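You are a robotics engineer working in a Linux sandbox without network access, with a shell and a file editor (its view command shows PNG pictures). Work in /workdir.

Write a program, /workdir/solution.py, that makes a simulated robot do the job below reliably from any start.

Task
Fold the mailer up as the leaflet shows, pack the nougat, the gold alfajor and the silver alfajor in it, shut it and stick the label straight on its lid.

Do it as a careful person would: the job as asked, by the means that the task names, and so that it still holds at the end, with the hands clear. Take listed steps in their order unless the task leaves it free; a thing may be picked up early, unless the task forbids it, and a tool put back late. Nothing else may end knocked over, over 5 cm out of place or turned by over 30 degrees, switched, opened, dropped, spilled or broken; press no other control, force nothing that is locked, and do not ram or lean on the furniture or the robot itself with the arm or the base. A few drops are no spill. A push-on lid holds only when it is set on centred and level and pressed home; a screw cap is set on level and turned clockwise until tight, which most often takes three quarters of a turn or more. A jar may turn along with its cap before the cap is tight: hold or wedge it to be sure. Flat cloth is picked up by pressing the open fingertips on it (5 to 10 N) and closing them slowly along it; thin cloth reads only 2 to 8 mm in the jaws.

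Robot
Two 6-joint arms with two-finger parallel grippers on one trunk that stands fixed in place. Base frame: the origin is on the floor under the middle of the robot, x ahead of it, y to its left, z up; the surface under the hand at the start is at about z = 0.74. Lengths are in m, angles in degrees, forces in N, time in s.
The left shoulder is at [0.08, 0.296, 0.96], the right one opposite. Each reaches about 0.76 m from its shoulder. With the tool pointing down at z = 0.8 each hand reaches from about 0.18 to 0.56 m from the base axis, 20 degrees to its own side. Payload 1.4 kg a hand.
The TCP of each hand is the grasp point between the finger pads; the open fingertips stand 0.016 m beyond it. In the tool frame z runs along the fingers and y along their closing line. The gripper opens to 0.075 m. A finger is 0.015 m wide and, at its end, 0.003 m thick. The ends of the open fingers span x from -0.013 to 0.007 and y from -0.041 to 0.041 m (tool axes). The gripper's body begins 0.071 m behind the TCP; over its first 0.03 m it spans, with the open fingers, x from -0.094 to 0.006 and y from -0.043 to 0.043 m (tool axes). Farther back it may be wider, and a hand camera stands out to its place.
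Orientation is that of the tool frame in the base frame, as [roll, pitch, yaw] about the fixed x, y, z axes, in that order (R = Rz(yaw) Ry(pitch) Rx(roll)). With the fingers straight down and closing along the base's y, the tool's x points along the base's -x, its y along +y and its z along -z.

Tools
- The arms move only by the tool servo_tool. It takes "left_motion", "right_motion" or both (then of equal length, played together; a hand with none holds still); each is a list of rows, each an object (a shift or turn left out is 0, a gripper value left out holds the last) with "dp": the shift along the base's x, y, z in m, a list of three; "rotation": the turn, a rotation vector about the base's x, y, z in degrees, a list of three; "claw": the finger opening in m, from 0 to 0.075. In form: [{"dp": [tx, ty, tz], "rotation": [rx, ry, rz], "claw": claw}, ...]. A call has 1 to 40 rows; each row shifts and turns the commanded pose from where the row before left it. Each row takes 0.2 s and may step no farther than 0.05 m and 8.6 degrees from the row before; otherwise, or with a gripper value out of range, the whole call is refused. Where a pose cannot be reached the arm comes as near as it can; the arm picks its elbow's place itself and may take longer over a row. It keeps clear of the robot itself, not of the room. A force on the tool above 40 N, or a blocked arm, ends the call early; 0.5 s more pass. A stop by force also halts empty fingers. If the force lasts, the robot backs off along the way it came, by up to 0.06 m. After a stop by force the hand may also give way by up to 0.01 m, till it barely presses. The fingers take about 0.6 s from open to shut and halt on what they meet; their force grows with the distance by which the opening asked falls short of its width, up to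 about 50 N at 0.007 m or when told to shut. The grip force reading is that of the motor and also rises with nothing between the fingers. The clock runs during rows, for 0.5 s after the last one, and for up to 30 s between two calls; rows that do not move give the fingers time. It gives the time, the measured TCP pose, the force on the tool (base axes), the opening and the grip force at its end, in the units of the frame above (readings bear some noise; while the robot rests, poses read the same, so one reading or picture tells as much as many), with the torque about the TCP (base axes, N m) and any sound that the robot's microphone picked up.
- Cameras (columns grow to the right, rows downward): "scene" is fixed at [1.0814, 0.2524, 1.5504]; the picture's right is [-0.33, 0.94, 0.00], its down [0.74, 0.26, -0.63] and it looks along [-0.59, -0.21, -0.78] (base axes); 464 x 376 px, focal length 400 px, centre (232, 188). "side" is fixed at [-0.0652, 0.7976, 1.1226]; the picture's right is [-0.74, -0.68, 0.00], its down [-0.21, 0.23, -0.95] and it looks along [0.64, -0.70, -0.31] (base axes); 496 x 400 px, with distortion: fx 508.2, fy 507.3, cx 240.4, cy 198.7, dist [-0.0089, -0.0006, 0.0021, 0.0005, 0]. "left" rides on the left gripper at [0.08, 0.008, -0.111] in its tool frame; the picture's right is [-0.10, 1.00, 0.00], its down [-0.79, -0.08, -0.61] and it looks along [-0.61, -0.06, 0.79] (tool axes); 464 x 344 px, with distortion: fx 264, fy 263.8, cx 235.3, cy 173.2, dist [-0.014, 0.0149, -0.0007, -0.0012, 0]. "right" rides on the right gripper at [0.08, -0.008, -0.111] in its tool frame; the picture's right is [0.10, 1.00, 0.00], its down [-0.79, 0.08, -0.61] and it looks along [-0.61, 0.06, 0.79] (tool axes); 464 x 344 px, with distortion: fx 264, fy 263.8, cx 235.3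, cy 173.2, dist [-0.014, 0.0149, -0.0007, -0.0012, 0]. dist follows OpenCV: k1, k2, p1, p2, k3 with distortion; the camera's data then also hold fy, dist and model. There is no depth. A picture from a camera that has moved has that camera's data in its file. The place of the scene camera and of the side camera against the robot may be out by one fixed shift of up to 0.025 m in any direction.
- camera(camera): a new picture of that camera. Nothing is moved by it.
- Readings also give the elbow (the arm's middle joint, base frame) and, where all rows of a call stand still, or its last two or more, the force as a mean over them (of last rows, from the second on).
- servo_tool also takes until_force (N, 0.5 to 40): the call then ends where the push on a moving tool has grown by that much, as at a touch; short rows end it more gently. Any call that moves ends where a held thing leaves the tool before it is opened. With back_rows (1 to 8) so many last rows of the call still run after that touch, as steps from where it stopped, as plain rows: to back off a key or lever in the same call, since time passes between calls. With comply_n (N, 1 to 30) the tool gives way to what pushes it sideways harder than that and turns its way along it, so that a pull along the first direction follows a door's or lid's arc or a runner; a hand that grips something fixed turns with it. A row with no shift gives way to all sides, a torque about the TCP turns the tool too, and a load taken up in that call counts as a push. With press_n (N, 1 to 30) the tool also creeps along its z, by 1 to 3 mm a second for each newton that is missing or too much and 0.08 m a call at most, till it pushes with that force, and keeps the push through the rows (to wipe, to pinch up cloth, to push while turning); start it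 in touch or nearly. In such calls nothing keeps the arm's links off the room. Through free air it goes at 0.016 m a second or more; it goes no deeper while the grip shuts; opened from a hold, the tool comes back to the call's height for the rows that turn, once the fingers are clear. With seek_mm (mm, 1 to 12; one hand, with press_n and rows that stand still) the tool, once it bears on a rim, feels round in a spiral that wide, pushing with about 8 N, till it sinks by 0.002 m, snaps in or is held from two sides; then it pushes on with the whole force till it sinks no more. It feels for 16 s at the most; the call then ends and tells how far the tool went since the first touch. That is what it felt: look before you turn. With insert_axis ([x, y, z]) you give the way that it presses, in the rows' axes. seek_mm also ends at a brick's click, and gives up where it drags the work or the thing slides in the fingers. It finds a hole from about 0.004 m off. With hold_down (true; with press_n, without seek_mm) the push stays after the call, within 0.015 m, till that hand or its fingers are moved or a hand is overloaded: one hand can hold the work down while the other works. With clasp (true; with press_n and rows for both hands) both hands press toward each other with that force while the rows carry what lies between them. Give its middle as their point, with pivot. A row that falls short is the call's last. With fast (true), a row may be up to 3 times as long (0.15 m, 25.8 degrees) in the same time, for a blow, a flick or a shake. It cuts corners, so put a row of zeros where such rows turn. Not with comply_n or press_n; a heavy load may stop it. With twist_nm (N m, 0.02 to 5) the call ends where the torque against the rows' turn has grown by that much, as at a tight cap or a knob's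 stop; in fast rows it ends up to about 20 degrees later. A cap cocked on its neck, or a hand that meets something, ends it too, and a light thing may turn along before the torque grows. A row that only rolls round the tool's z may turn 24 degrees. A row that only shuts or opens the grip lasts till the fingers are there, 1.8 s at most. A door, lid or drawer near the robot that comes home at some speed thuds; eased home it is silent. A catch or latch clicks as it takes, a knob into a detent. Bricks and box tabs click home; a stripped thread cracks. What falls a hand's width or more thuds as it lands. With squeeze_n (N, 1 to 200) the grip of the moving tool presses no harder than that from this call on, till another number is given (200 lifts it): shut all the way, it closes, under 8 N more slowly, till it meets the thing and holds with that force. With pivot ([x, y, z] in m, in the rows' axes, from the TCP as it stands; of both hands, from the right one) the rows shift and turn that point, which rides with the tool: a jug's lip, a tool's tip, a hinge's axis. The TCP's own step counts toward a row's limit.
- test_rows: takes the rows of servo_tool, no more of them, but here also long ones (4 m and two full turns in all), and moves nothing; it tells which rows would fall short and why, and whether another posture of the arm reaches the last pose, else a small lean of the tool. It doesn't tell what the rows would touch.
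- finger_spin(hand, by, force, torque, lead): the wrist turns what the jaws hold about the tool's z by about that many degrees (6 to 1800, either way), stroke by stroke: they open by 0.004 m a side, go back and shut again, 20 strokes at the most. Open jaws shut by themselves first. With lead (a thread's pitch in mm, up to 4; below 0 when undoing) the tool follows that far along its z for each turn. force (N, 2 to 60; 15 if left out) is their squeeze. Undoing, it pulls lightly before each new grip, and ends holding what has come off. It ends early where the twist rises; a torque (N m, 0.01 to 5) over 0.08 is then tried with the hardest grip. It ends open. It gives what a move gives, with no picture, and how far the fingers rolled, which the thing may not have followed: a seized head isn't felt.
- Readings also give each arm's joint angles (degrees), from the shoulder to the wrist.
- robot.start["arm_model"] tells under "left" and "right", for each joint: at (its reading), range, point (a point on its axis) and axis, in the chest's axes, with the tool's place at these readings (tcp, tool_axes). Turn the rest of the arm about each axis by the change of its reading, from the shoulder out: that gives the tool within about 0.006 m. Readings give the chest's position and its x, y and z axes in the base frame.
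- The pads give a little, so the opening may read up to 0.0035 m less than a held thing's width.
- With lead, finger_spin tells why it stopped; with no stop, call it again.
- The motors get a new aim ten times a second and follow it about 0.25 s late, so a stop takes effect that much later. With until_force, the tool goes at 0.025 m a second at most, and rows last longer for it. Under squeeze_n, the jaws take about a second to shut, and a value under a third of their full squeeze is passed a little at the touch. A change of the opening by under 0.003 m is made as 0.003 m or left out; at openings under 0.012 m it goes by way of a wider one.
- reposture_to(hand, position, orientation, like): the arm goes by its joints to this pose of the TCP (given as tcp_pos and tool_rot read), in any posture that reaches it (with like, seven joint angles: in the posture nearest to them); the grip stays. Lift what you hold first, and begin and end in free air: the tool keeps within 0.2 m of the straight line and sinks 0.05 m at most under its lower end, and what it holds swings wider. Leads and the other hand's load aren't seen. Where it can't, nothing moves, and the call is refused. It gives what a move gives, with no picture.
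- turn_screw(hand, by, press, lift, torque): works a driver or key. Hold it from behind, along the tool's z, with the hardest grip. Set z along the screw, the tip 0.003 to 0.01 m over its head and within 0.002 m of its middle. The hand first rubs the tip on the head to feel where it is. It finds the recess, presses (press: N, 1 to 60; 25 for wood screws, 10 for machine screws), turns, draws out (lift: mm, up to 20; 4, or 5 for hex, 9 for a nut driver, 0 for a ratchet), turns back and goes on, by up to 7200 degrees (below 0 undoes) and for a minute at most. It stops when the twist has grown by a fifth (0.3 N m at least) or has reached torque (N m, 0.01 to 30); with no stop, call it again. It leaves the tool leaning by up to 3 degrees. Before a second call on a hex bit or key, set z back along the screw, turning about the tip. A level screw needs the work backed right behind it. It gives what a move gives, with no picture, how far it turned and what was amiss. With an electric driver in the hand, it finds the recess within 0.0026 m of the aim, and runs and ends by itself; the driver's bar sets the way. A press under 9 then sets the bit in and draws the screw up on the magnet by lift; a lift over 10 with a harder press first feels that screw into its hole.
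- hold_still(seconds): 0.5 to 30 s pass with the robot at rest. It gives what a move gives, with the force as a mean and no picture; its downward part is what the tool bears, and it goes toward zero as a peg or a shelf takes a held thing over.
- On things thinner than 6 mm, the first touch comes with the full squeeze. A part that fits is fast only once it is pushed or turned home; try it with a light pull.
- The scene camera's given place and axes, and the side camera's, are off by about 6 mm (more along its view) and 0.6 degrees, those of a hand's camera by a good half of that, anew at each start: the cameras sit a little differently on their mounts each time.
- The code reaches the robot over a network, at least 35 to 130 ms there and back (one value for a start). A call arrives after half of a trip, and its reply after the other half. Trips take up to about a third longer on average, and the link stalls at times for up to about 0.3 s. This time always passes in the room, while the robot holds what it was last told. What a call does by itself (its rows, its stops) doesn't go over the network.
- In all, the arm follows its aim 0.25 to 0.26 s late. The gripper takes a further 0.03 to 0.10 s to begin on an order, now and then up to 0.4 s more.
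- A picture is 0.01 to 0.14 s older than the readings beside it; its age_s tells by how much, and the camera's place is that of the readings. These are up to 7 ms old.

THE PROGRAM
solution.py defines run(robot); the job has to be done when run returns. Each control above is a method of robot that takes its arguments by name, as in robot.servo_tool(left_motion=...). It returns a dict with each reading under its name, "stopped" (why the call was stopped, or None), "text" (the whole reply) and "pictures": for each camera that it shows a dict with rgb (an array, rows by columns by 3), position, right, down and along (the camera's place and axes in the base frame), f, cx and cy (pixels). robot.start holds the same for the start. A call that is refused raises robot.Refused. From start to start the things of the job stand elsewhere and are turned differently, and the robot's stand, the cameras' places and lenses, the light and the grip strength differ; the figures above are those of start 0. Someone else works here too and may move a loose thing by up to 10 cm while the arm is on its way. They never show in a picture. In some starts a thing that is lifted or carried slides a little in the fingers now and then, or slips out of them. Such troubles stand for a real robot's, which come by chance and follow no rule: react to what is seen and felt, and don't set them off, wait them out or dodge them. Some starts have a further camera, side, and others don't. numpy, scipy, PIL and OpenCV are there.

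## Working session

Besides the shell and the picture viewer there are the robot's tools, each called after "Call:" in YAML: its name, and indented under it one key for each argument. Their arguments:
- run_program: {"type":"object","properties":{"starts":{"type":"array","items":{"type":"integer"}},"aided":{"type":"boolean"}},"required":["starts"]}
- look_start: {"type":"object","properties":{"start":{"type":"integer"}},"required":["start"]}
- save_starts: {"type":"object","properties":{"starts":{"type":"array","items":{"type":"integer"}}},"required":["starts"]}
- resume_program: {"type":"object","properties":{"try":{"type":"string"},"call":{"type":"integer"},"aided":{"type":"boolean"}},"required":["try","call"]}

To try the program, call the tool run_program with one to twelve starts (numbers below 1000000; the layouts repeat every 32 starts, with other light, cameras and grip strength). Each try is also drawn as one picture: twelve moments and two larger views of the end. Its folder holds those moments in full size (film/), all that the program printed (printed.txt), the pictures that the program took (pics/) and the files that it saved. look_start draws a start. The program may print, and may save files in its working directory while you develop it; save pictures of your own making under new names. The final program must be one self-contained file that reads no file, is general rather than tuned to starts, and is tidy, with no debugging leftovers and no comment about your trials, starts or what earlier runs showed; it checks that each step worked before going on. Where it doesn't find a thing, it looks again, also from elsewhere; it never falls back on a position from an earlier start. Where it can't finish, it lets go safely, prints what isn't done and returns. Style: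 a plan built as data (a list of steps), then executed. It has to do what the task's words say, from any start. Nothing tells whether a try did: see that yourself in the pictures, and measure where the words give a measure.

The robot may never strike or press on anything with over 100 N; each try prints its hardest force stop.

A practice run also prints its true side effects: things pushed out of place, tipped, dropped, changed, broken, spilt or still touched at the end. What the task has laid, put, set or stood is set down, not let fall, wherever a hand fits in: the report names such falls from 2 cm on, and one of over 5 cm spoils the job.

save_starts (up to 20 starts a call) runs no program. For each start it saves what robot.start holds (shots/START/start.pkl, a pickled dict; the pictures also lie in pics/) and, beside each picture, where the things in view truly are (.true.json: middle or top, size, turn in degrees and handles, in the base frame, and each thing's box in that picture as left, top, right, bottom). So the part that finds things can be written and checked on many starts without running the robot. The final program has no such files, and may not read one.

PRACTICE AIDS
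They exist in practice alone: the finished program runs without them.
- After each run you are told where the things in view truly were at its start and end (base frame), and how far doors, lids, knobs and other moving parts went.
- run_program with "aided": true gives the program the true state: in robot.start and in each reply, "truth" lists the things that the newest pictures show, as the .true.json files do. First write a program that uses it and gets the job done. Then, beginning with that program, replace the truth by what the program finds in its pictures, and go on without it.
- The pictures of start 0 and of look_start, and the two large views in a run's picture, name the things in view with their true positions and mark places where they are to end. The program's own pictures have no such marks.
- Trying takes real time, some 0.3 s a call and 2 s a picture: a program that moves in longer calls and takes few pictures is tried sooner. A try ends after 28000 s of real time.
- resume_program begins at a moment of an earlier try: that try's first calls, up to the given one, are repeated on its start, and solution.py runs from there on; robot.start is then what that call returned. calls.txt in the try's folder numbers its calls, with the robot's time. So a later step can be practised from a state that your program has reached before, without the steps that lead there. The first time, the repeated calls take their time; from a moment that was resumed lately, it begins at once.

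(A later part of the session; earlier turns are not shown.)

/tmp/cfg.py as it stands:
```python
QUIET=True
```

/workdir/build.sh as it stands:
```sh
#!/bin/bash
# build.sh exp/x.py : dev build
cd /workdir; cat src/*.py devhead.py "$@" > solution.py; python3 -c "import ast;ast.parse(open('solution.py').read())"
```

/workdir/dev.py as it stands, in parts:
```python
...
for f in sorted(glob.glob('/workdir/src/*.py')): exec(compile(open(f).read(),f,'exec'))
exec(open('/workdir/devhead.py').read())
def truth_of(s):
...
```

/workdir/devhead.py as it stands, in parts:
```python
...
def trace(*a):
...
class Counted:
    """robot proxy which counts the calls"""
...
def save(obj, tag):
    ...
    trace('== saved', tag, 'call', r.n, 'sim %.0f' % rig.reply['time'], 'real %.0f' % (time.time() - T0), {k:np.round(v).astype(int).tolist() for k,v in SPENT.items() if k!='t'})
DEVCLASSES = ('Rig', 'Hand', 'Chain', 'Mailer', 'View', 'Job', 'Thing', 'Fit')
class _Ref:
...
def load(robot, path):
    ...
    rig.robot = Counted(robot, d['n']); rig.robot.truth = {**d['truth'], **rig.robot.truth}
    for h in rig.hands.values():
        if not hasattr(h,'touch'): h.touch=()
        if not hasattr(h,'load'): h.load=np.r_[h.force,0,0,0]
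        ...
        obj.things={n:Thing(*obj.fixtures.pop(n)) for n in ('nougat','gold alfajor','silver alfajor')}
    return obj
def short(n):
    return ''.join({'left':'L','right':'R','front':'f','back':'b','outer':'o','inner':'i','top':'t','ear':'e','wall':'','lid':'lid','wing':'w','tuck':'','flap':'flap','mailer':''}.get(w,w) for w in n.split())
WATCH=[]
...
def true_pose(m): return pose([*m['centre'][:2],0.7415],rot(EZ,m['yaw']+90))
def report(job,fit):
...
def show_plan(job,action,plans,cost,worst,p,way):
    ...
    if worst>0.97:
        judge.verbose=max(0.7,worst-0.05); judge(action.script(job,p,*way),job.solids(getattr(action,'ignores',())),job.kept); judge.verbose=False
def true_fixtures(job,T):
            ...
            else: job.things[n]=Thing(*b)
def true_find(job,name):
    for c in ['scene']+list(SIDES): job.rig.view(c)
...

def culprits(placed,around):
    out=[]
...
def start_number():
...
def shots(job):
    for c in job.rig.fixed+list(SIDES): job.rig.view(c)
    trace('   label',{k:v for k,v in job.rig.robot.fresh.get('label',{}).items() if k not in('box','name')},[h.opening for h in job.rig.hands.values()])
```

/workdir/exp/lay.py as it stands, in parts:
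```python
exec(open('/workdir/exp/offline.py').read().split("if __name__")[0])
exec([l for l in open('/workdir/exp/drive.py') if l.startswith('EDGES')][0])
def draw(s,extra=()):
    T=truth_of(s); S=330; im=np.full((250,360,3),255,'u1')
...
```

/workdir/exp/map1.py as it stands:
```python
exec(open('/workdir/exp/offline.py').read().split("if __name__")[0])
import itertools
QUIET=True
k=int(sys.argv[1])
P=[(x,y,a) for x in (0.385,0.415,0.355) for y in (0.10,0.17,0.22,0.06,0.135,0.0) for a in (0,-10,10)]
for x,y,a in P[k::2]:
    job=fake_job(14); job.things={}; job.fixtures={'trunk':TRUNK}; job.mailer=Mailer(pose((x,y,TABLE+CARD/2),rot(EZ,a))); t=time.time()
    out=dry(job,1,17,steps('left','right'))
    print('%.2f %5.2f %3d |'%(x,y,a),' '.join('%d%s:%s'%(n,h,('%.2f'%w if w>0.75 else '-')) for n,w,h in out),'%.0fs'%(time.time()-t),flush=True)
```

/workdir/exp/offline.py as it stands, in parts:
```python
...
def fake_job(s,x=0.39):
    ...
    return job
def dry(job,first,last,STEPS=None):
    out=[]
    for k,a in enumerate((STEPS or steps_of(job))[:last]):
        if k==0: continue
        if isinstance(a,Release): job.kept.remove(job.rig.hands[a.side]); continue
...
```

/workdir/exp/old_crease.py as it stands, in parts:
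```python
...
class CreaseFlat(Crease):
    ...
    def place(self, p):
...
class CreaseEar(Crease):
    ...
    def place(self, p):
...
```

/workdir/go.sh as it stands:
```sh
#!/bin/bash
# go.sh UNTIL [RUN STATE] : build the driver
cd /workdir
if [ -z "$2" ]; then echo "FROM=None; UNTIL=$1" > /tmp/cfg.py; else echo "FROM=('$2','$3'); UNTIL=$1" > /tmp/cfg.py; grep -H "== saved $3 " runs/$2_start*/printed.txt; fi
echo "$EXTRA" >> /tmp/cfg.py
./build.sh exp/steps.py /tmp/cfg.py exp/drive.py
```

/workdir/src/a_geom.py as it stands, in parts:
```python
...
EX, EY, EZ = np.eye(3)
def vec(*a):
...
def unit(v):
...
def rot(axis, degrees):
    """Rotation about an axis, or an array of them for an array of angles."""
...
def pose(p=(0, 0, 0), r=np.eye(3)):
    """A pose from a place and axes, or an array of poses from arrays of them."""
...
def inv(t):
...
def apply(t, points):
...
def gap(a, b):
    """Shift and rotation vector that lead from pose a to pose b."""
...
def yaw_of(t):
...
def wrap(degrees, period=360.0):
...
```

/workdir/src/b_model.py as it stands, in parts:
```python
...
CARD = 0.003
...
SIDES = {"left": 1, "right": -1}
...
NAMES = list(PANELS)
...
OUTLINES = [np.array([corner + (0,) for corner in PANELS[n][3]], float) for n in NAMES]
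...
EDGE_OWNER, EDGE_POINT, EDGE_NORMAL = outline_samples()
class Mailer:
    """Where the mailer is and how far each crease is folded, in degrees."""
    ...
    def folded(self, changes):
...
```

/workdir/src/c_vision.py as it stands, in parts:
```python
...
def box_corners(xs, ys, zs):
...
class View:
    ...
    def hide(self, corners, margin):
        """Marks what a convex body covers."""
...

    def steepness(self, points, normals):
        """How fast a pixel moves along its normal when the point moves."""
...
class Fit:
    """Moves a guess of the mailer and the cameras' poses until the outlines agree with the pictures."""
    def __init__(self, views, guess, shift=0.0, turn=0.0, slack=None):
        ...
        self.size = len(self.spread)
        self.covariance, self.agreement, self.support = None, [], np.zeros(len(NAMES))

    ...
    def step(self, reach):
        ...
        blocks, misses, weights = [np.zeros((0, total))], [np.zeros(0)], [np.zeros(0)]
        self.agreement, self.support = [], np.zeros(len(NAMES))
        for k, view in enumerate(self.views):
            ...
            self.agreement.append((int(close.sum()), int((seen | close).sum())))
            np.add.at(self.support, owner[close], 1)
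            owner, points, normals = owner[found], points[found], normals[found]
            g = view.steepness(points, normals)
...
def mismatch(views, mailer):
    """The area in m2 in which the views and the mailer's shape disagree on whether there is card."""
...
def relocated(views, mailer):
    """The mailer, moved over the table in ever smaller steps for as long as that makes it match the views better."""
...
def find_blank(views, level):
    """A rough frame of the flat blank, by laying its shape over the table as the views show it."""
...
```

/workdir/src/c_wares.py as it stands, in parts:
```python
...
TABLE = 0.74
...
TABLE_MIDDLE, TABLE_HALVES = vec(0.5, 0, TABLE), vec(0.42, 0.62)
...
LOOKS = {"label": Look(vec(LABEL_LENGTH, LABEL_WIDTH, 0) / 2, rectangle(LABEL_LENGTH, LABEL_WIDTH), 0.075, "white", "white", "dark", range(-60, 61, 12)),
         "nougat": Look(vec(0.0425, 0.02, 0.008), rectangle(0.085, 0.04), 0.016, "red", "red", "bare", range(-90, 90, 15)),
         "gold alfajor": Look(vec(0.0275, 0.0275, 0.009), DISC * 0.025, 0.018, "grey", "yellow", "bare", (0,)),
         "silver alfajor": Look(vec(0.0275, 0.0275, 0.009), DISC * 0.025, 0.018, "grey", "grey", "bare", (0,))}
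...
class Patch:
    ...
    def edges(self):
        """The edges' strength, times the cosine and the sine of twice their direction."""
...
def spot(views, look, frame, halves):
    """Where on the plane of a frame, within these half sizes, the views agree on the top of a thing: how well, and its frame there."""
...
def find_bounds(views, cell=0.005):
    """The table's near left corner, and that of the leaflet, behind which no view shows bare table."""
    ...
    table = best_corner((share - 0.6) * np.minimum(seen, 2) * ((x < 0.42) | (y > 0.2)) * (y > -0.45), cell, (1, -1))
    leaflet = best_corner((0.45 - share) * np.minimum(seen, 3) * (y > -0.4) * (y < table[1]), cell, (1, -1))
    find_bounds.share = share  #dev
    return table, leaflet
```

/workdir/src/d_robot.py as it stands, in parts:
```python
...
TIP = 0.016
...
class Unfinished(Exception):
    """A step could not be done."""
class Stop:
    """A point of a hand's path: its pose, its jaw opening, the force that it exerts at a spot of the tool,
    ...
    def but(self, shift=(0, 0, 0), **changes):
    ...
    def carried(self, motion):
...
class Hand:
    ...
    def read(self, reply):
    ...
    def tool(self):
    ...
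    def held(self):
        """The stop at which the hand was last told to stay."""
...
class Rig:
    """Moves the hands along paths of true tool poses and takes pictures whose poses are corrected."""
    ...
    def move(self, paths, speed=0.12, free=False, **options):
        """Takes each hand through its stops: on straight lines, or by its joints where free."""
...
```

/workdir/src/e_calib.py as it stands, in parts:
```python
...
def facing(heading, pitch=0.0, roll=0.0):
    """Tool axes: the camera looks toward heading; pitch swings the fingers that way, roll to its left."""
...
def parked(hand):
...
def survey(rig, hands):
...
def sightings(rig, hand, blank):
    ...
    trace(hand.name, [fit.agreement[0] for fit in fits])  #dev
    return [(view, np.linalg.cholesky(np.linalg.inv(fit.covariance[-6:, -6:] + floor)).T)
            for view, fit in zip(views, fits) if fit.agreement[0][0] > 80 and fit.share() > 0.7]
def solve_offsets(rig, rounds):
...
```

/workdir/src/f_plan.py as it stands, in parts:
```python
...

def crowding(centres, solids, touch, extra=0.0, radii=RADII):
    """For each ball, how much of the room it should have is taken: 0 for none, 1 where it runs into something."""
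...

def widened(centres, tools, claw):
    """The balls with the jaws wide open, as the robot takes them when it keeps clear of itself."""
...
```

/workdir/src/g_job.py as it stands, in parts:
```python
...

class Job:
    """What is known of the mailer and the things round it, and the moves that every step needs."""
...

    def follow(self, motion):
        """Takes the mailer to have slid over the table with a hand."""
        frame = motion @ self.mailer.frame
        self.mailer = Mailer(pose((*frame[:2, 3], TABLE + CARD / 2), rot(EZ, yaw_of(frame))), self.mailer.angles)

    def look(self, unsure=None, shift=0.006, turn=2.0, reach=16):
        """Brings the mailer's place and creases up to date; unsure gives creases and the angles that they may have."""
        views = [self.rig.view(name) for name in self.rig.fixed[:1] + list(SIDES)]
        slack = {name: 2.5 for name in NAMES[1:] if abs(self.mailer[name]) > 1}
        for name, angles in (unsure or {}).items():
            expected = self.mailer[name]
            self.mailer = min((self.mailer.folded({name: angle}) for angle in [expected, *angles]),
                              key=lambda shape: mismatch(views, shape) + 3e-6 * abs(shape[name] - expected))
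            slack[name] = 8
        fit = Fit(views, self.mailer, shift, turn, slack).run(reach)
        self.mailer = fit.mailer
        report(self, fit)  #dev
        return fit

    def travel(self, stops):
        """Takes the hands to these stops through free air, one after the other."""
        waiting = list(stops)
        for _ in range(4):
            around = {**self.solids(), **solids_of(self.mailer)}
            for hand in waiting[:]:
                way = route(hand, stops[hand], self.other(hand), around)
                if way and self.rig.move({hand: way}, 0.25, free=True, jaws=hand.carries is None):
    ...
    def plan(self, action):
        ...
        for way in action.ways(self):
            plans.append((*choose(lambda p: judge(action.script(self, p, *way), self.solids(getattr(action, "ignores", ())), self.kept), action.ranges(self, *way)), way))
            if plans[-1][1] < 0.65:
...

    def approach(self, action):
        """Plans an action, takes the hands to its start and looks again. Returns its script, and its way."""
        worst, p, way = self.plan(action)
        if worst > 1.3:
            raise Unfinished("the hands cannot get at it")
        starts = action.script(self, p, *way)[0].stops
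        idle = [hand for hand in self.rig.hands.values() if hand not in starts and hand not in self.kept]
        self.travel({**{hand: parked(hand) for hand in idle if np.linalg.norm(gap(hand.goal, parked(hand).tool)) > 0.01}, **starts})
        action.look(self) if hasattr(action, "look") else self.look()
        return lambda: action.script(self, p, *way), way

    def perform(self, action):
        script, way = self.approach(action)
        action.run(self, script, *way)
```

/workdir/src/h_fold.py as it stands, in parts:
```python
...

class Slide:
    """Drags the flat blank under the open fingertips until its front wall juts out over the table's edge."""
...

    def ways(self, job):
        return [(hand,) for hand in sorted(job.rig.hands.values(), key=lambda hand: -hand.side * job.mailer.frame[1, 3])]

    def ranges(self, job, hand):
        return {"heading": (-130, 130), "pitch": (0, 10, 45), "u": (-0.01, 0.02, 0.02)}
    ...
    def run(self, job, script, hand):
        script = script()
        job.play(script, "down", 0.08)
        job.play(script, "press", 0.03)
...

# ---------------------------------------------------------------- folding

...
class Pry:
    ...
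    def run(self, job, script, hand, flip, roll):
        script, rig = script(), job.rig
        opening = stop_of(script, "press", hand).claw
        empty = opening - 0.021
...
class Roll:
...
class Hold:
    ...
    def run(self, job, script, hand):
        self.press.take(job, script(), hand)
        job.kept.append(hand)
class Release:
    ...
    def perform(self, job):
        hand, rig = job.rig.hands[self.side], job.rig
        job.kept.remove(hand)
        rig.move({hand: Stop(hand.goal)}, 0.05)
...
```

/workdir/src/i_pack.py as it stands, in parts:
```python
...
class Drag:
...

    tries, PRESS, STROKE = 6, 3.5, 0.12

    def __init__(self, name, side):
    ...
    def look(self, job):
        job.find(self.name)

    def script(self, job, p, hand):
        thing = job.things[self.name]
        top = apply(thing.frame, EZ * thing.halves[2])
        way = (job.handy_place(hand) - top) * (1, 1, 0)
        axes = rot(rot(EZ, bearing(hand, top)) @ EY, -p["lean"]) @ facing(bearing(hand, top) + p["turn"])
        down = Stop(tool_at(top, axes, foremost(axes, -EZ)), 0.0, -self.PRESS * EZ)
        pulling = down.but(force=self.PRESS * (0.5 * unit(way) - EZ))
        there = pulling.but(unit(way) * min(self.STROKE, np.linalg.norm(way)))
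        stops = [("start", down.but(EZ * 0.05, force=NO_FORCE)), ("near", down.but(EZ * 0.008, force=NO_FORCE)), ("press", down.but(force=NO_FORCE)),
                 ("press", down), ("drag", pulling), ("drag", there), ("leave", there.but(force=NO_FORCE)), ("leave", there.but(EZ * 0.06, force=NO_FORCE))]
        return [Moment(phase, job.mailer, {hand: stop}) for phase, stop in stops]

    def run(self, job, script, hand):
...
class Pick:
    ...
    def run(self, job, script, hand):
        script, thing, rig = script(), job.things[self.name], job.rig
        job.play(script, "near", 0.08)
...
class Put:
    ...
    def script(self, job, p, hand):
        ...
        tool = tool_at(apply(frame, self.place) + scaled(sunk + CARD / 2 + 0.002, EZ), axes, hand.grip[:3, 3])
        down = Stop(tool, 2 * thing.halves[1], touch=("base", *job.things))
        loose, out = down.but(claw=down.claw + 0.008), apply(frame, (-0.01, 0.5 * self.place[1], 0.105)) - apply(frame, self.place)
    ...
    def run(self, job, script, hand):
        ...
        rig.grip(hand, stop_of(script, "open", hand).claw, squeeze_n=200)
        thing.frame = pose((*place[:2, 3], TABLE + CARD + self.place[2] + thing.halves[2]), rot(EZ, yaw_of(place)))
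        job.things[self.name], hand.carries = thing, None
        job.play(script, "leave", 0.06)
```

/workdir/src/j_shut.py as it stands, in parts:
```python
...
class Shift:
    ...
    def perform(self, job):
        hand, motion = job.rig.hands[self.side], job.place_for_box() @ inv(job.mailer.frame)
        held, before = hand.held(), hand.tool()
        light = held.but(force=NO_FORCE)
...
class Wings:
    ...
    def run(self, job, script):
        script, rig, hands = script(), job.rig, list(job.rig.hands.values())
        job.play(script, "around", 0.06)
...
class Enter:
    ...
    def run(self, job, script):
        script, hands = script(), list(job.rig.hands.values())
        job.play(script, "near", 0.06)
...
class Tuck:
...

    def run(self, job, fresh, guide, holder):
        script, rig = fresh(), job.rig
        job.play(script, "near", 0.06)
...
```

View /tmp/m.png

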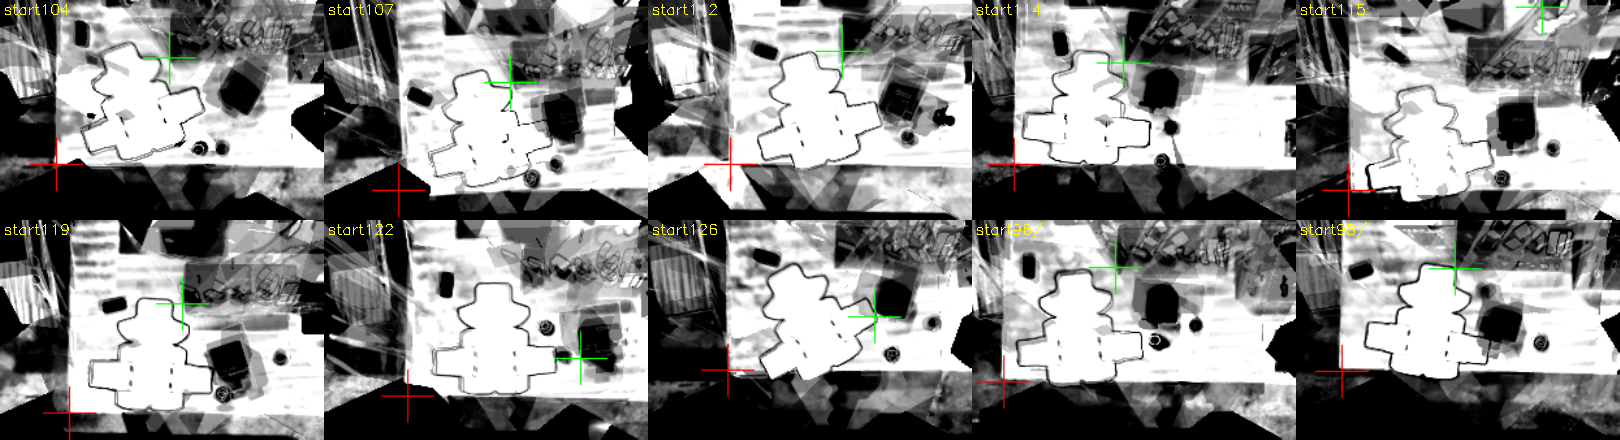

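```bash
cd /workdir; python3 - <<'E'
s=open('src/c_vision.py').read()
s=s.replace("self.covariance, self.agreement, self.support = None, [], np.zeros(len(NAMES))","self.covariance, self.agreement = None, []").replace("self.agreement, self.support = [], np.zeros(len(NAMES))","self.agreement = []").replace("            np.add.at(self.support, owner[close], 1)\n","")
s=s.replace('''    def steepness(self''','''    def hide_solids(self, solids):
        for frame, halves in solids:
            self.hide(apply(frame, np.array(box_corners(*[(-1, 1)] * 3)) * halves), 0.002)

    def steepness(self''')
open('src/c_vision.py','w').write(s)
s=open('src/c_wares.py').read()
s=s.replace("(y > -0.4) * (y < table[1]), cell","(x > 0.56) * (y > -0.4) * (y < table[1] - 0.1), cell").replace("    find_bounds.share = share  #dev\n","")
open('src/c_wares.py','w').write(s)

s=open('src/f_plan.py').read()
a=s.index('def crowding(');b=s.index('def widened')
s=s[:a]+'''def distances(points, solids):
    """How far each point is outside each of these boxes."""
    frames, halves = (np.array(part) for part in zip(*solids.values()))
    axes = frames[:, :3, :3].transpose(1, 2, 0).reshape(3, -1).astype(np.float32)
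    origins = np.einsum("bji,bj->ib", frames[:, :3, :3], frames[:, :3, 3]).astype(np.float32)
    beyond = np.abs((points.astype(np.float32) @ axes).reshape(*points.shape[:-1], 3, -1) - origins) - halves.T.astype(np.float32)
    return np.sqrt((np.maximum(beyond, 0) ** 2).sum(-2)) + np.minimum(beyond.max(-2), 0)


def crowding(centres, solids, touch, extra=0.0, radii=RADII):
    """For each ball, how much of the room it should have is taken: 0 for none, 1 where it runs into something."""
    room = ROOM + extra
    taken = (room - (centres[..., 2] - radii - TABLE)) / (room + 0.008) * ~(ON_FINGER & ("table" in touch))
    allowed = ON_FINGER[:, None] & np.array([name in touch for name in solids])
    wanted = np.where(allowed, 0, np.asarray(room)[..., None] + 0.004)
    share = (wanted - distances(centres, solids) + radii[:, None]) / (wanted + np.where(allowed, 0.006, 0.001))
    return np.maximum(np.maximum(taken, (share * ~(ON_TIP[:, None] & ("all" in touch))).max(-1)), 0)


'''+s[b:]
open('src/f_plan.py','w').write(s)

s=open('src/g_job.py').read()
a=s.index('class Job:');b=s.index('    def follow(')
s=s[:a]+'''def lying(x, y, yaw):
    """The frame of the mailer on the table."""
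    return pose(np.stack(np.broadcast_arrays(x, y, TABLE + CARD / 2), -1), rot(EZ, yaw))


class Job:
    """What is known of the mailer and the things round it, and the moves that every step needs."""

    SURE = 0.33

    def __init__(self, rig):
        self.rig, self.mailer, self.label, self.corner = rig, None, None, None
        self.fixtures = {"trunk": TRUNK}
        self.things, self.kept, self.rounds = {}, [], []

    def other(self, hand):
        return self.rig.left if hand is self.rig.right else self.rig.right

    def solids(self, ignored=()):
        return {**self.fixtures, **{name: (thing.frame, thing.halves) for name, thing in self.things.items() if name not in ignored}}

    def inside(self, points):
        """How far points are from the table's near edge and its left end."""
        return np.minimum(points[..., 0] - self.corner[0], self.corner[1] - points[..., 1])

    def park(self):
        """Parks the hands that keep hold of nothing, and returns them."""
        free = [hand for hand in self.rig.hands.values() if hand not in self.kept]
        self.travel({hand: parked(hand) for hand in free if np.linalg.norm(gap(hand.goal, parked(hand).tool)) > 0.01})
        return free

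    def views(self):
        return [self.rig.view(name) for name in self.rig.fixed[:1] + list(SIDES)]

    def seek(self, name, views, middle=TABLE_MIDDLE, halves=(0.33, 0.54)):
        """Takes the place of the label or a thing from these views. Tells whether they show it."""
        look, known = LOOKS[name], {**self.solids((name,)), **solids_of(self.mailer)}
        views = [copy.deepcopy(view) for view in views]
        for view in views:
            view.hide_solids(solid for other, solid in known.items() if other not in ("trunk", "leaflet") and not other.startswith(name))
        score, top = spot(views, look, pose((*middle[:2], TABLE + look.top)), halves)
        show_find(self, name, score, top)  #dev
        if score > self.SURE and name == "label":
            self.label, self.fixtures["label feeder"] = top, (top @ pose((0.041, 0, -look.top / 2)), vec(0.06, 0.06, look.top / 2))
        elif score > self.SURE:
            self.things[name] = Thing(top @ pose(-EZ * look.top / 2), look.halves)
        return score > self.SURE

    def find(self, name):
        """Looks for the label or a thing where it last was, and failing that all over the table."""
        last = self.label if name == "label" else self.things[name].frame
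        if not (self.seek(name, self.views(), last[:3, 3], (0.13, 0.13)) or self.seek(name, survey(self.rig, self.park()))):
            raise Unfinished(f"the {name} is not to be seen")

'''+s[b:]
a=s.index('    def follow(');b=s.index('    def travel(')
s=s[:a]+'''    def follow(self, motion):
        """Takes the mailer to have slid over the table with a hand."""
        frame = motion @ self.mailer.frame
        self.mailer = Mailer(lying(*frame[:2, 3], yaw_of(frame)), self.mailer.angles)

    def look(self, unsure=None, shift=0.006, turn=2.0, reach=16):
        """Brings the mailer's place and creases up to date; unsure gives creases and the angles that they may have."""
        views = self.views()

        def fitted(mailer, *doubts):
            slack = {name: 2.5 for name in NAMES[1:] if abs(mailer[name]) > 1}
            for name, angles in (unsure or {}).items():
                expected, slack[name] = mailer[name], 8
                mailer = min((mailer.folded({name: angle}) for angle in [expected, *angles]),
                             key=lambda shape: mismatch(views, shape) + 3e-6 * abs(shape[name] - expected))
            return Fit([copy.copy(view) for view in views], mailer, *doubts[:2], slack).run(doubts[2])

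        fit = fitted(self.mailer, shift, turn, reach)
        if fit.share() < 0.45:
            trace("  relocating", fit.agreement)  #dev
            fit = max(fit, fitted(relocated(views, self.mailer), 0.012, 4, 24), key=Fit.share)
        self.mailer = fit.mailer
        report(self, fit)  #dev
        return fit

'''+s[b:]
s=s.replace('self.solids(getattr(action, "ignores", ()))','self.solids(action.ignores)')
a=s.index('    def approach(')
s=s[:a]+'''    def approach(self, action):
        """Plans an action, takes the hands to its start and looks again, until the plan still holds. Returns its script and its way."""
        for _ in range(4):
            worst, p, way = self.plan(action)
            if worst > 1.4:
                worst, p, way = self.plan(action)
            if worst > 1.4:
                raise Unfinished("the hands cannot get at it")
            starts = action.script(self, p, *way)[0].stops
            idle = [hand for hand in self.rig.hands.values() if hand not in starts and hand not in self.kept]
            self.travel({**{hand: parked(hand) for hand in idle if np.linalg.norm(gap(hand.goal, parked(hand).tool)) > 0.01}, **starts})
            action.look(self)
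            script = action.script(self, p, *way)
            if all(np.linalg.norm(gap(hand.goal, stop.tool) * (1, 1, 1, 0.1, 0.1, 0.1)) < 0.028 for hand, stop in script[0].stops.items()):
                return script, way
        raise Unfinished("things do not stay where they were seen")


class Action:
    """A step of the plan. It is performed until it is done, in one of its ways and with parameters chosen from its ranges."""

    tries, ignores = 3, ()

    def ways(self, job):
        return [()]

    def look(self, job):
        job.look()

    def perform(self, job):
        script, way = job.approach(self)
        self.run(job, script, *way)


class Calibrate(Action):
    """Finds the flat blank and uses it as the measure for both arms and all cameras."""

    tries = 4

    def done(self, job):
        return bool(job.rounds) and np.linalg.norm(gap(job.rounds[-1][0], job.mailer.frame)[:3]) < 0.045

    def perform(self, job):
        rig, hands = job.rig, list(job.rig.hands.values())
        if job.mailer is None:
            views = job.views() if rig.reply is rig.robot.start else survey(rig, hands)
            frame = find_blank(views, TABLE + CARD / 2)
            if frame is None:
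                return
            job.mailer = Fit(views, Mailer(frame), 0.03, 5).run().mailer
        seen, blank = [], job.mailer
        for hand in hands:
            rig.move({job.other(hand): parked(job.other(hand))}, 0.25, free=True)
            seen.append(sightings(rig, hand, blank))
        rig.move({hand: parked(hand) for hand in hands}, 0.25, free=True)
        rounds = job.rounds[-1:] + [(blank.frame, seen[0] + seen[1])]
        found, frame, misfit = solve_offsets(rig, rounds) if min(map(len, seen)) >= 3 else (None, None, np.inf)
        if misfit > 3:
            job.mailer, job.rounds = None, []
            return
        for hand, (offset, change) in found.items():
            hand.offset, hand.mount, hand.calibrated = offset, hand.mount @ change, True
        job.mailer, job.rounds, rig.fixed_pose = Mailer(lying(*frame[:2, 3], yaw_of(frame))), rounds, {}
        view = rig.view(rig.fixed[0])
        fit = Fit([view], job.mailer).run()
        trace(view.name, fit.agreement)  #dev
        rig.fixed_pose[view.name] = (view.pose, fit.covariance[-6:, -6:] * 0.3 + np.diag([0.0002] * 6) ** 2)
        tie_truth(job)  #dev


class Survey(Action):
    """Finds the label on its feeder, the things to pack, the leaflet and the table's edges."""

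    def done(self, job):
        return job.label is not None and len(job.things) == 3

    def perform(self, job):
        views = survey(job.rig, job.park())
        for name in LOOKS:
            job.seek(name, views)
        for view in views:
            view.hide_solids(solid for name, solid in job.fixtures.items() if name == "label feeder")
        job.corner, leaflet = find_bounds(views)
        trace("bounds", job.corner, leaflet)  #dev
        job.fixtures["leaflet"] = (pose((*leaflet, TABLE), rot(EY, 27)) @ pose((0.05, -0.21, 0.15)), vec(0.05, 0.21, 0.15))
'''
open('src/g_job.py','w').write(s)

s=open('src/h_fold.py').read()
a=s.index('class Slide:');b=s.index('# ---------------------------------------------------------------- folding')
s=s[:a]+'''def bumping(job, outline, places, room):
    """The cost of sliding an outline of the mailer straight to each of these places (x, y, yaw), past the things on the table."""
    now = vec(*job.mailer.frame[:2, 3], yaw_of(job.mailer.frame))
    frames = lying(*np.moveaxis(now + np.multiply.outer((0, 0.3, 0.6, 1), places - now), -1, 0))
    clear = distances(outline @ np.swapaxes(frames[..., :3, :3], -1, -2) + frames[..., None, :3, 3], job.solids()).min(-2)
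    return ((np.maximum(np.minimum(clear[0], room) - clear[1:], 0) / 0.005) ** 2).sum((0, 2))


class Slide(Action):
    """Drags the flat blank under the open fingertips to where both hands can fold it."""

    tries, PRESS = 6, 6.0
    PLACES = np.array(list(itertools.product(np.arange(0.35, 0.445, 0.01), np.arange(0.04, 0.235, 0.015), range(-12, 13, 4))))

    def costs(self, job, places):
        x, y, yaw = places.T
        corners = np.stack([apply(lying(*place), OUTLINES[0]) for place in places])
        handy = ((x - 0.385) / 0.025) ** 2 + (np.maximum(0.165 - y + 0.002 * yaw, 0) / 0.04) ** 2 + (np.maximum(y - 0.19, 0) / 0.03) ** 2 + (yaw / 8) ** 2
        return handy + (np.maximum(0.022 - job.inside(corners).min(1), 0) / 0.006) ** 2 + bumping(job, EDGE_POINT[::6], places, 0.02)

    def done(self, job):
        costs = self.costs(job, np.vstack([(*job.mailer.frame[:2, 3], yaw_of(job.mailer.frame)), self.PLACES]))
        self.goal = lying(*self.PLACES[costs[1:].argmin()])
        trace("slide", costs[0].round(1), costs[1:].min().round(1), self.PLACES[costs[1:].argmin()])  #dev
        return costs[0] < costs.min() + 0.8

    def ways(self, job):
        return [(hand,) for hand in hands_for(job, None)]

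    def ranges(self, job, hand):
        return {"heading": (-130, 130), "pitch": (0, 10, 45), "u": (0.0, 0.03, 0.035)}

    def script(self, job, p, hand):
        mailer, moved = job.mailer, Mailer(self.goal)
        axes, way = facing(yaw_of(mailer.frame) + p["heading"], p["pitch"]), gap(mailer.frame, self.goal)[:3]
        down = Stop(tool_at(on_panel(mailer, "base", p["u"], 0, CARD / 2), axes, vec(0.007, 0, TIP)), 0.07, -self.PRESS * EZ, spot=(0.007, 0, TIP))
        pulling = down.but(force=self.PRESS * (0.45 * way / max(np.linalg.norm(way), 0.02) - EZ))
        light, there = down.but(force=NO_FORCE), pulling.carried(self.goal @ inv(mailer.frame))
        before = [("start", light.but(EZ * 0.04)), ("down", light.but(EZ * 0.005)), ("press", light), ("press", down), ("drag", pulling)]
        after = [("drag", there), ("up", there.but(force=NO_FORCE)), ("up", there.but(EZ * 0.07, force=NO_FORCE))]
        return [Moment(phase, shape, {hand: stop}) for shape, stops in ((mailer, before), (moved, after)) for phase, stop in stops]

    def run(self, job, script, hand):
        job.play(script, "down", 0.08)
        job.play(script, "press", 0.03)
        before = hand.tool()
        job.play(script, "drag", 0.03)
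        job.follow(hand.tool() @ inv(before))
        job.play(script, "up", 0.08)
        job.look(shift=0.02, turn=5, reach=40)


'''+s[b:]
open('src/h_fold.py','w').write(s)
import re
for f in ('h_fold','i_pack','j_shut','k_label'):
    s=open('src/%s.py'%f).read()
    s=re.sub(r'class (Pry|Carry|Roll|Hold|Release|Keep|Drag|Pick|Put|Shift|Flap|Wings|Enter|Tuck|Peel|Stick):',r'class \1(Action):',s)
    s=s.replace('        script, rig = script(), job.rig\n','        rig = job.rig\n').replace('        script = script()\n','').replace('script, thing, rig = script(), ','thing, rig = ').replace('script, rig, hands = script(), ','rig, hands = ').replace('script, hands = script(), ','hands = ')
    s=s.replace('self.press.take(job, script(), hand)','self.press.take(job, script, hand)').replace('def run(self, job, fresh, guide, holder):\n        script, rig = fresh(), job.rig','def run(self, job, script, guide, holder):\n        rig = job.rig')
    s=s.replace('    def ways(self, job):\n        return [()]\n\n','')
    open('src/%s.py'%f,'w').write(s)
E
grep -n "script()" src/*.py; sed -n 28,80p src/a_geom.py;  cat /tmp/map0 /tmp/map1 | sort | tail -22
```

```text
def rot_exp(v):
    """Rotation matrix of a rotation vector in radians."""
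    angle = math.sqrt(v[0] * v[0] + v[1] * v[1] + v[2] * v[2])
    if angle < 1e-12:
        return np.eye(3)
    k = skew(v) / angle
    return np.eye(3) + math.sin(angle) * k + (1 - math.cos(angle)) * (k @ k)


def rot_log(r):
    return cv2.Rodrigues(np.ascontiguousarray(r))[0].ravel() if np.trace(r) < 2.99 else \
        0.5 * vec(r[2, 1] - r[1, 2], r[0, 2] - r[2, 0], r[1, 0] - r[0, 1])


def rot(axis, degrees):
    """Rotation about an axis, or an array of them for an array of angles."""
    k, angle = skew(unit(axis)), np.radians(degrees)[..., None, None]
    return np.eye(3) + np.sin(angle) * k + (1 - np.cos(angle)) * (k @ k)


def turned(r, v):
    return (r @ np.asarray(v, float)[..., None])[..., 0]


def pose(p=(0, 0, 0), r=np.eye(3)):
    """A pose from a place and axes, or an array of poses from arrays of them."""
    p = np.asarray(p, float)
    t = np.zeros(np.broadcast_shapes(p.shape[:-1], r.shape[:-2]) + (4, 4))
    t[..., :3, :3], t[..., :3, 3], t[..., 3, 3] = r, p, 1
    return t


def inv(t):
    return pose(-t[:3, :3].T @ t[:3, 3], t[:3, :3].T)


def apply(t, points):
    return np.asarray(points, float) @ t[:3, :3].T + t[:3, 3]


def turn_about(point, axis, degrees):
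    r = rot(axis, degrees)
    return pose(point - turned(r, point), r)


def gap(a, b):
    """Shift and rotation vector that lead from pose a to pose b."""
    return np.r_[b[:3, 3] - a[:3, 3], rot_log(b[:3, :3] @ a[:3, :3].T)]


def nudge(t, d):
0.39  0.00   0 | 1l:- 2l:- 3l:- 4l:- 5r:- 6r:1.45 7l:- 8l:1.45 9r:- 10l:- 11l:0.78 13r:0.95 15r:- 16l:1.31 57s
0.39  0.00 -10 | 1r:- 2r:- 3l:- 4l:- 5r:- 6r:1.66 7l:- 8l:1.81 9r:- 10l:- 11l:0.95 13r:1.15 15r:- 16l:1.29 67s
0.39  0.06   0 | 1l:- 2l:- 3l:- 4l:- 5l:1.00 6l:1.71 7l:- 8l:0.79 9r:- 10l:- 11l:- 13r:0.83 15r:- 16l:1.28 48s
0.39  0.06  10 | 1l:- 2l:- 3l:- 4l:- 5l:1.56 6l:1.82 7l:- 8l:1.22 9r:- 10l:- 11l:- 13r:0.83 15r:- 16l:1.23 57s
0.39  0.06 -10 | 1r:- 2r:- 3l:- 4l:- 5l:- 6l:- 7l:- 8l:- 9r:- 10l:- 11l:0.83 13r:1.01 15r:- 16l:1.14 38s
0.39  0.10   0 | 1l:- 2r:- 3l:- 4l:- 5l:- 6l:- 7l:- 8l:- 9r:- 10l:- 11l:- 13r:0.82 15r:- 16l:1.17 78s
0.39  0.10  10 | 1l:- 2l:0.78 3l:- 4l:- 5l:- 6l:- 7l:- 8l:- 9r:- 10l:- 11l:- 13r:0.86 15r:- 16l:1.19 91s
0.39  0.10 -10 | 1r:- 2r:0.77 3l:- 4l:- 5l:- 6l:- 7l:- 8l:- 9r:- 10l:- 11l:0.76 13r:0.93 15r:- 16l:0.97 74s
0.39  0.14   0 | 1l:- 2r:- 3l:- 4l:- 5l:- 6l:- 7l:- 8l:- 9r:- 10l:- 11l:- 13r:0.86 15r:- 16l:1.03 33s
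0.39  0.14  10 | 1l:- 2l:- 3l:- 4l:- 5l:- 6l:- 7l:- 8l:- 9r:- 10l:- 11l:- 13r:0.82 15r:- 16l:1.09 38s
0.39  0.14 -10 | 1r:- 2r:0.79 3l:- 4l:- 5l:- 6l:- 7l:- 8l:- 9r:- 10l:- 11l:- 13r:0.90 15r:- 16l:0.82 36s
0.39  0.17   0 | 1l:- 2r:- 3l:- 4l:- 5l:- 6l:- 7l:- 8l:- 9r:- 10l:- 11l:- 13r:0.86 15r:- 16l:0.86 73s
0.39  0.17  10 | 1l:- 2l:- 3l:- 4l:- 5l:- 6l:- 7l:- 8l:- 9r:- 10l:- 11l:- 13r:0.82 15r:- 16l:0.95 63s
0.39  0.17 -10 | 1r:- 2r:- 3l:- 4l:- 5l:- 6l:- 7l:- 8l:- 9r:- 10l:- 11l:- 13r:0.87 15r:- 16l:0.82 53s
0.39  0.22   0 | 1l:- 2l:1.49 3l:- 4l:- 5l:- 6l:- 7l:- 8l:- 9r:- 10l:- 11l:- 13r:0.86 15r:- 16l:0.82 34s
0.39  0.22  10 | 1l:- 2l:- 3l:- 4l:- 5l:- 6l:- 7l:- 8l:- 9r:- 10l:- 11l:- 13r:0.82 15r:- 16l:0.82 34s
0.39  0.22 -10 | 1r:- 2r:0.79 3l:- 4l:- 5l:- 6l:- 7l:- 8l:- 9r:- 10l:- 11l:- 13r:0.87 15r:- 16l:0.82 34s
```

```bash
cd /workdir; pkill -f map1.py; python3 - <<'E'
s=open('src/g_job.py').read()
s=s.replace('''    tries = 4

    def done(self, job):
        return bool(job.rounds)''','''    tries, glanced = 4, False

    def done(self, job):
        return bool(job.rounds)''').replace('''            views = job.views() if rig.reply is rig.robot.start else survey(rig, hands)
''','''            views, self.glanced = survey(rig, hands) if self.glanced else job.views(), True
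''')
open('src/g_job.py','w').write(s)
s=open('src/j_shut.py').read()
a=s.index('class Shift(');b=s.index('        held, before = hand.held()')
s=s[:a]+'''class Shift(Action):
    """The hand that keeps hold of the finished box takes it to where both hands can work on it."""

    tries = 2
    PLACES = np.array(list(itertools.product(np.arange(0.39, 0.455, 0.01), np.arange(-0.02, 0.125, 0.01), range(-10, 5, 3))))
    OUTLINE = EDGE_POINT[EDGE_OWNER == 0][::4]

    def __init__(self, side):
        self.side = side

    def costs(self, job, places):
        x, y, yaw = places.T
        corners = np.stack([apply(lying(*place), OUTLINES[0]) for place in places])
        handy = ((x - 0.425) / 0.02) ** 2 + (y / 0.025) ** 2 + ((yaw + 4) / 5) ** 2
        return handy + (np.maximum(0.02 - job.inside(corners).min(1), 0) / 0.006) ** 2 + bumping(job, self.OUTLINE, places, 0.035, job.packed())

    def done(self, job):
        costs = self.costs(job, np.vstack([(*job.mailer.frame[:2, 3], yaw_of(job.mailer.frame)), self.PLACES]))
        self.goal = lying(*self.PLACES[costs[1:].argmin()])
        trace("shift", costs[0].round(1), costs[1:].min().round(1), self.PLACES[costs[1:].argmin()])  #dev
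        return costs[0] < costs.min() + 1

    def perform(self, job):
        hand, motion = job.rig.hands[self.side], self.goal @ inv(job.mailer.frame)
'''+s[b:]
s=s.replace("bumping(job, self.OUTLINE, places, 0.035, job.packed())","bumping(job, self.OUTLINE, places, 0.035)")
open('src/j_shut.py','w').write(s)
s=open('src/g_job.py').read()
s=s.replace('''        self.things, self.kept, self.rounds = {}, [], []''','''        self.things, self.packed, self.kept, self.rounds = {}, {}, [], []''')
s=s.replace('''    def solids(self, ignored=()):
        return {**self.fixtures, **{name: (thing.frame, thing.halves) for name, thing in self.things.items() if name not in ignored}}
''','''    def solids(self, ignored=()):
        """What stands on the table or lies in the box, as boxes by name."""
        solids = {**self.fixtures, **{name: (thing.frame, thing.halves) for name, thing in self.things.items()},
                  **{name: (self.mailer.frame @ thing.frame, thing.halves) for name, thing in self.packed.items()}}
        return {name: solid for name, solid in solids.items() if name not in ignored}
''')
open('src/g_job.py','w').write(s)
s=open('src/h_fold.py').read()
s=s.replace("frames[..., None, :3, 3], job.solids()).min(-2)","frames[..., None, :3, 3], job.solids(job.packed)).min(-2)")
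open('src/h_fold.py','w').write(s)
s=open('src/i_pack.py').read()
s=s.replace('touch=("base", *job.things))','touch=("base", *job.packed))')
s=s.replace('''        thing.frame = pose((*place[:2, 3], TABLE + CARD + self.place[2] + thing.halves[2]), rot(EZ, yaw_of(place)))
        job.things[self.name], hand.carries = thing, None''','''        thing.frame = inv(job.mailer.frame) @ pose((*place[:2, 3], TABLE + CARD + self.place[2] + thing.halves[2]), rot(EZ, yaw_of(place)))
        job.packed[self.name], hand.carries = thing, None''')
s=s.replace("        way = (job.handy_place(hand) - top) * (1, 1, 0)\n","        way = self.way(job, hand)\n").replace("pulling.but(unit(way) * min(self.STROKE, np.linalg.norm(way)))","pulling.but(way)")
s=s.replace('''    tries, PRESS, STROKE = 6, 3.5, 0.12
''','''    tries, PRESS = 6, 3.5
    WAYS = np.array([rot(EZ, turn) @ EX * length for turn in range(0, 360, 20) for length in (0.04, 0.08, 0.12)])
''')
s=s.replace('''        job.find(self.name)

    def script(self, job, p, hand):
        thing = job.things[self.name]
        top =''','''        job.find(self.name)

    def way(self, job, hand):
        """The shift that leaves the thing best within reach and clear of all else."""
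        thing = job.things[self.name]
        path = thing.frame[:3, 3] + np.multiply.outer((0, 0.33, 0.67, 1), self.WAYS)
        clear = distances(path, {**job.solids(self.ignores), **solids_of(job.mailer)}).min(-1) - thing.halves[0]
        reach = np.linalg.norm((path[-1] - hand.chain.points[0])[:, :2], axis=1)
        cost = ((reach - 0.43) / 0.1) ** 2 + (np.maximum(0.09 - clear[-1], 0) / 0.04) ** 2 + (np.maximum(0.06 - job.inside(path[-1]), 0) / 0.01) ** 2
        return self.WAYS[np.argmin(cost + 100 * (clear < np.minimum(clear[0], 0.015) - 0.001).any(0))]

    def script(self, job, p, hand):
        thing = job.things[self.name]
        top =''')
open('src/i_pack.py','w').write(s)
E
cat > src/m_plan.py <<'E'


# ---------------------------------------------------------------- the plan

def span(side, *values):
    return sorted(SIDES[side] * value for value in values)


def front_ear(side):
    name, spot = side + " front ear", ((-0.108, -0.102, -0.095), span(side, 0.1, 0.108, 0.118))
    return [Carry(name, None, spot, span(side, -50, 0, 20), (0, 25), {name: FULL_FOLD}, 72, Press("base", (-0.03, 0.04), (-0.2, 0.2)))]


def back_ear(side):
    name, spot = side + " back ear", ((0.075, 0.088, 0.105), span(side, 0.095, 0.1, 0.105))
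    return [Pry(name, None, (0.075, 0.085, 0.098), (56, 46, 38), 40), Carry(name, None, spot, span(side, -135, -90, -45), (22, 32), {name: FULL_FOLD}, 72)]


def back_wall(peak, enough, keep):
    """The left hand raises the back wall by its ear."""
    spot = ((0.085, 0.095, 0.105), (0.098, 0.103, 0.11))
    return [Carry("left back ear", "left", spot, (-150, -45), (0,), {"back": peak, "left back ear": 88}, enough, keep=keep)]


def packing(name, side, place):
    return [Drag(name, side), Pick(name, side), Put(name, side, place)]


def plan():
    """The job's stages in their order, each with its steps."""
    return [
        ("find the mailer and the things round it", [Calibrate(), Survey()]),
        ("draw the blank within reach", [Slide(), Calibrate()]),
        ("fold the front wall up", [Pry("front", None, (0.025, 0.04, 0.06), (48, 40, 32), 33),
                                    Carry("front", None, ((-0.1, -0.09, -0.08), (-0.06, 0.06)), (-50, 0, 50), (22, 32), {"front": FULL_FOLD}, 72)]),
        ("crease the ears", front_ear("left") + front_ear("right") + back_ear("right") + back_ear("left")),
        ("fold the back wall up", [Hold("right", Press("base", (-0.04, 0.03), (-0.22, -0.14))), *back_wall(62, 22, False), *back_wall(91, 80, True), Release("right")]),
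        ("roll the right side wall in", [Roll("right"), Release("left")]),
        ("roll the left side wall in", [Keep("right"), Roll("left"), Shift("right"), Release("right")]),
        ("pack the nougat", packing("nougat", "left", (0.004, -0.036, 0))),
        ("pack the gold alfajor", packing("gold alfajor", "right", (0.004, 0.022, 0))),
        ("pack the silver alfajor", packing("silver alfajor", "right", (0.004, 0.022, 0.018))),
        ("crease the flap and the wings", [Keep("right", (-0.025, -0.015, 0), (30, 45, 55), [Flap.PEAK]), Shift("right"), Flap(), Release("right"), Wings()]),
        ("shut the lid", [Enter(), Tuck()]),
        ("stick the label on", [Peel(), Stick()]),
    ]


def execute(job, step):
    for _ in range(step.tries):
        if step.done(job):
            return
        step.perform(job)
    if not step.done(job):
        raise Unfinished(f"the step {type(step).__name__} did not work")
E
cat > exp/steps.py <<'E'
def all_steps(): return [step for _,steps in plan() for step in steps]
E
cat > exp/drive.py <<'E'
FORCE=globals().get('FORCE',())
def run(robot):
    STEPS=all_steps()
    if FROM is None:
        job=Job(Rig(Counted(robot))); first=0
    else:
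        job=load(robot,'/workdir/runs/%s_start%d/state_%s.pkl'%(FROM[0],start_number(),FROM[1])); first=globals().get('FIRST') or int(FROM[1])
    if globals().get('PARK'): job.park(); save(job,'parked')
    for k in range(first,min(UNTIL,len(STEPS))):
        WATCH[:]=[getattr(STEPS[k],'name','')]; trace('STEP',k,type(STEPS[k]).__name__)
        try:
            if k in FORCE: STEPS[k].done(job); STEPS[k].perform(job)
            execute(job,STEPS[k])
        except Unfinished as e: print('UNFINISHED',k,e); shots(job); break
        save(job,str(k+1))
E
python3 - <<'E'
s=open('/workdir/devhead.py').read()
a=s.index("    for h in rig.hands.values():\n        if not hasattr(h,'touch')");b=s.index("def short(")
s=s[:a]+"    return obj\n"+s[b:]
a=s.index("def true_find(");b=s.index("def culprits(")
s=s[:a]+'''def tie_truth(job):
    T=getattr(job.rig.robot,'truth',{})
    if 'mailer' in T: job.to_mine=job.mailer.frame@inv(true_pose(T['mailer']))
def show_find(job,name,score,top):
    t=getattr(job.rig.robot,'truth',{}).get(name); out=''
    if t and hasattr(job,'to_mine'): out='err %s %.0f'%(((top[:3,3]-apply(job.to_mine,t['centre']))[:2]*1e3).round(),wrap(yaw_of(top)-yaw_of(job.to_mine)-t['yaw']-90*(name=='label'),180)*('alf' not in name))
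    trace('  seek',name,'%.2f'%score,top[:2,3].round(3),'%.0f'%yaw_of(top),out)
'''+s[b:]
s=s.replace("getattr(action,'ignores',())","action.ignores").replace("for c in job.rig.fixed+list(SIDES): job.rig.view(c)","job.views()")
s=s.replace("'Job', 'Thing', 'Fit')","'Job', 'Thing', 'Fit')")
open('/workdir/devhead.py','w').write(s)
s=open('/workdir/src/g_job.py').read()
s=s.replace("np.linalg.cholesky","np.linalg.cholesky")
open('/workdir/src/g_job.py','w').write(s)
E
./go.sh 4; cat > /tmp/t6.py <<'E'
exec(open('/workdir/exp/offline.py').read().split("if __name__")[0])
exec([l for l in open('/workdir/exp/lay.py') if l.startswith('EDGES')][0])
for s in range(32):
    job=layout_job(s); t=time.time(); a=Slide(); print(s,(job.mailer.frame[:2,3]).round(2),round(yaw_of(job.mailer.frame)),end=' '); a.done(job)
E
python3 - <<'E'
s=open('/workdir/exp/lay.py').read()
s=s.replace("exec([l for l in open('/workdir/exp/drive.py') if l.startswith('EDGES')][0])\n","")
open('/workdir/exp/lay.py','w').write(s)
s=open('/workdir/exp/offline.py').read()
s=s.replace("def dry(job","""EDGES=[.112,.112,.104,.1,.11,.132,.126,.18,.166,.166,.202,.146,.206,.118,.162,.116,.13,.148,.13,.1,.106,.148,.132,.134,.178,.152,.136,.138,.19,.13,.124,.142]
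def layout_job(s):
    job=fake_job(s,None); F=job.mailer.frame; T=truth_of(s)
    job.corner=vec(F[0,3]-EDGES[s],max(apply(F,EDGE_POINT)[:,1].max(),job.things['nougat'].frame[1,3]+0.04)+0.03)
    job.label=job.fixtures.pop('label')[0]@pose(r=rot(EZ,90)); job.fixtures['label feeder']=(job.label@pose((0.041,0,-0.0375)),vec(0.06,0.06,0.0375))
    job.fixtures['leaflet']=(pose((F[0,3]+0.27,F[1,3]-0.12,TABLE),rot(EY,27))@pose((0.05,-0.21,0.15)),vec(0.05,0.21,0.15))
    return job
def dry(job""").replace("(STEPS or steps_of(job))","(STEPS or all_steps())").replace("if k==0: continue","if k<4: continue")
open('/workdir/exp/offline.py','w').write(s)
E
sed -i '2d' /tmp/t6.py; python3 /tmp/t6.py
```

```text
0 [0.41 0.22] 6 slide 2.0 0.3 [0.38  0.205 0.   ]
1 [0.4  0.02] 14 slide 21.3 0.7 [ 0.38  0.13 -4.  ]
2 [0.44 0.12] -7 slide 6.8 2.0 [0.42  0.175 0.   ]
3 [0.44 0.08] -13 slide 10.0 8.1 [ 0.43  0.07 -8.  ]
4 [0.34 0.18] -2 slide 2.9 0.2 [0.38  0.175 0.   ]
5 [0.38 0.14] 6 slide 1.7 0.0 [0.38  0.175 0.   ]
6 [0.37 0.19] 13 slide 3.1 0.3 [0.39  0.205 0.   ]
7 [0.47 0.12] 6 slide 15.0 0.0 [0.38  0.175 0.   ]
8 [0.46 0.08] 20 slide 25.0 0.0 [0.38  0.175 0.   ]
9 [0.46 0.16] 8 slide 10.3 0.0 [0.38  0.175 0.   ]
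10 [0.45 0.04] -18 slide 16.1 0.7 [ 0.38  0.13 -4.  ]
11 [ 0.36 -0.03] 13 slide 34.0 4.6 [  0.38    0.085 -12.   ]
12 [0.45 0.22] 7 slide 8.1 0.0 [0.38 0.19 0.  ]
13 [0.41 0.16] 8 slide 2.4 0.0 [0.38  0.175 0.   ]
14 [0.46 0.1 ] 5 slide 12.3 0.3 [0.38  0.145 0.   ]
15 [0.4  0.02] 6 slide 16.8 0.0 [0.38  0.175 0.   ]
16 [ 0.42 -0.03] 17 slide 38.4 1.8 [ 0.38   0.115 -8.   ]
17 [0.39 0.09] -16 slide 5.2 1.8 [ 0.38   0.115 -8.   ]
18 [0.42 0.19] -3 slide 2.2 0.0 [0.38  0.175 0.   ]
19 [0.29 0.11] 11 slide 20.7 0.3 [ 0.38  0.16 -4.  ]
20 [0.45 0.11] 8 slide 10.2 2.0 [0.42  0.175 0.   ]
21 [0.39 0.14] 9 slide 2.4 0.0 [0.39  0.175 0.   ]
22 [0.37 0.07] -8 slide 5.2 1.8 [ 0.38   0.115 -8.   ]
23 [0.33 0.05] -3 slide 13.2 8.6 [ 0.35  0.07 -4.  ]
24 [0.42 0.07] 22 slide 22.2 0.3 [0.38  0.145 0.   ]
25 [0.44 0.12] -13 slide 8.6 0.1 [0.38 0.16 0.  ]
26 [ 0.38 -0.02] 2 slide 23.7 3.8 [  0.36    0.115 -12.   ]
27 [0.43 0.1 ] -10 slide 6.2 1.8 [ 0.38   0.115 -8.   ]
28 [0.43 0.17] 5 slide 3.8 0.4 [0.39  0.205 0.   ]
29 [0.37 0.03] 14 slide 19.5 2.0 [ 0.38   0.115 -8.   ]
30 [ 0.46 -0.04] 28 slide 64.6 4.2 [0.41  0.115 0.   ]
31 [0.43 0.03] 33 slide 45.6 0.4 [0.38  0.175 4.   ]
```

```bash
cd /workdir; ./go.sh 6
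```

```text
(no output)
```

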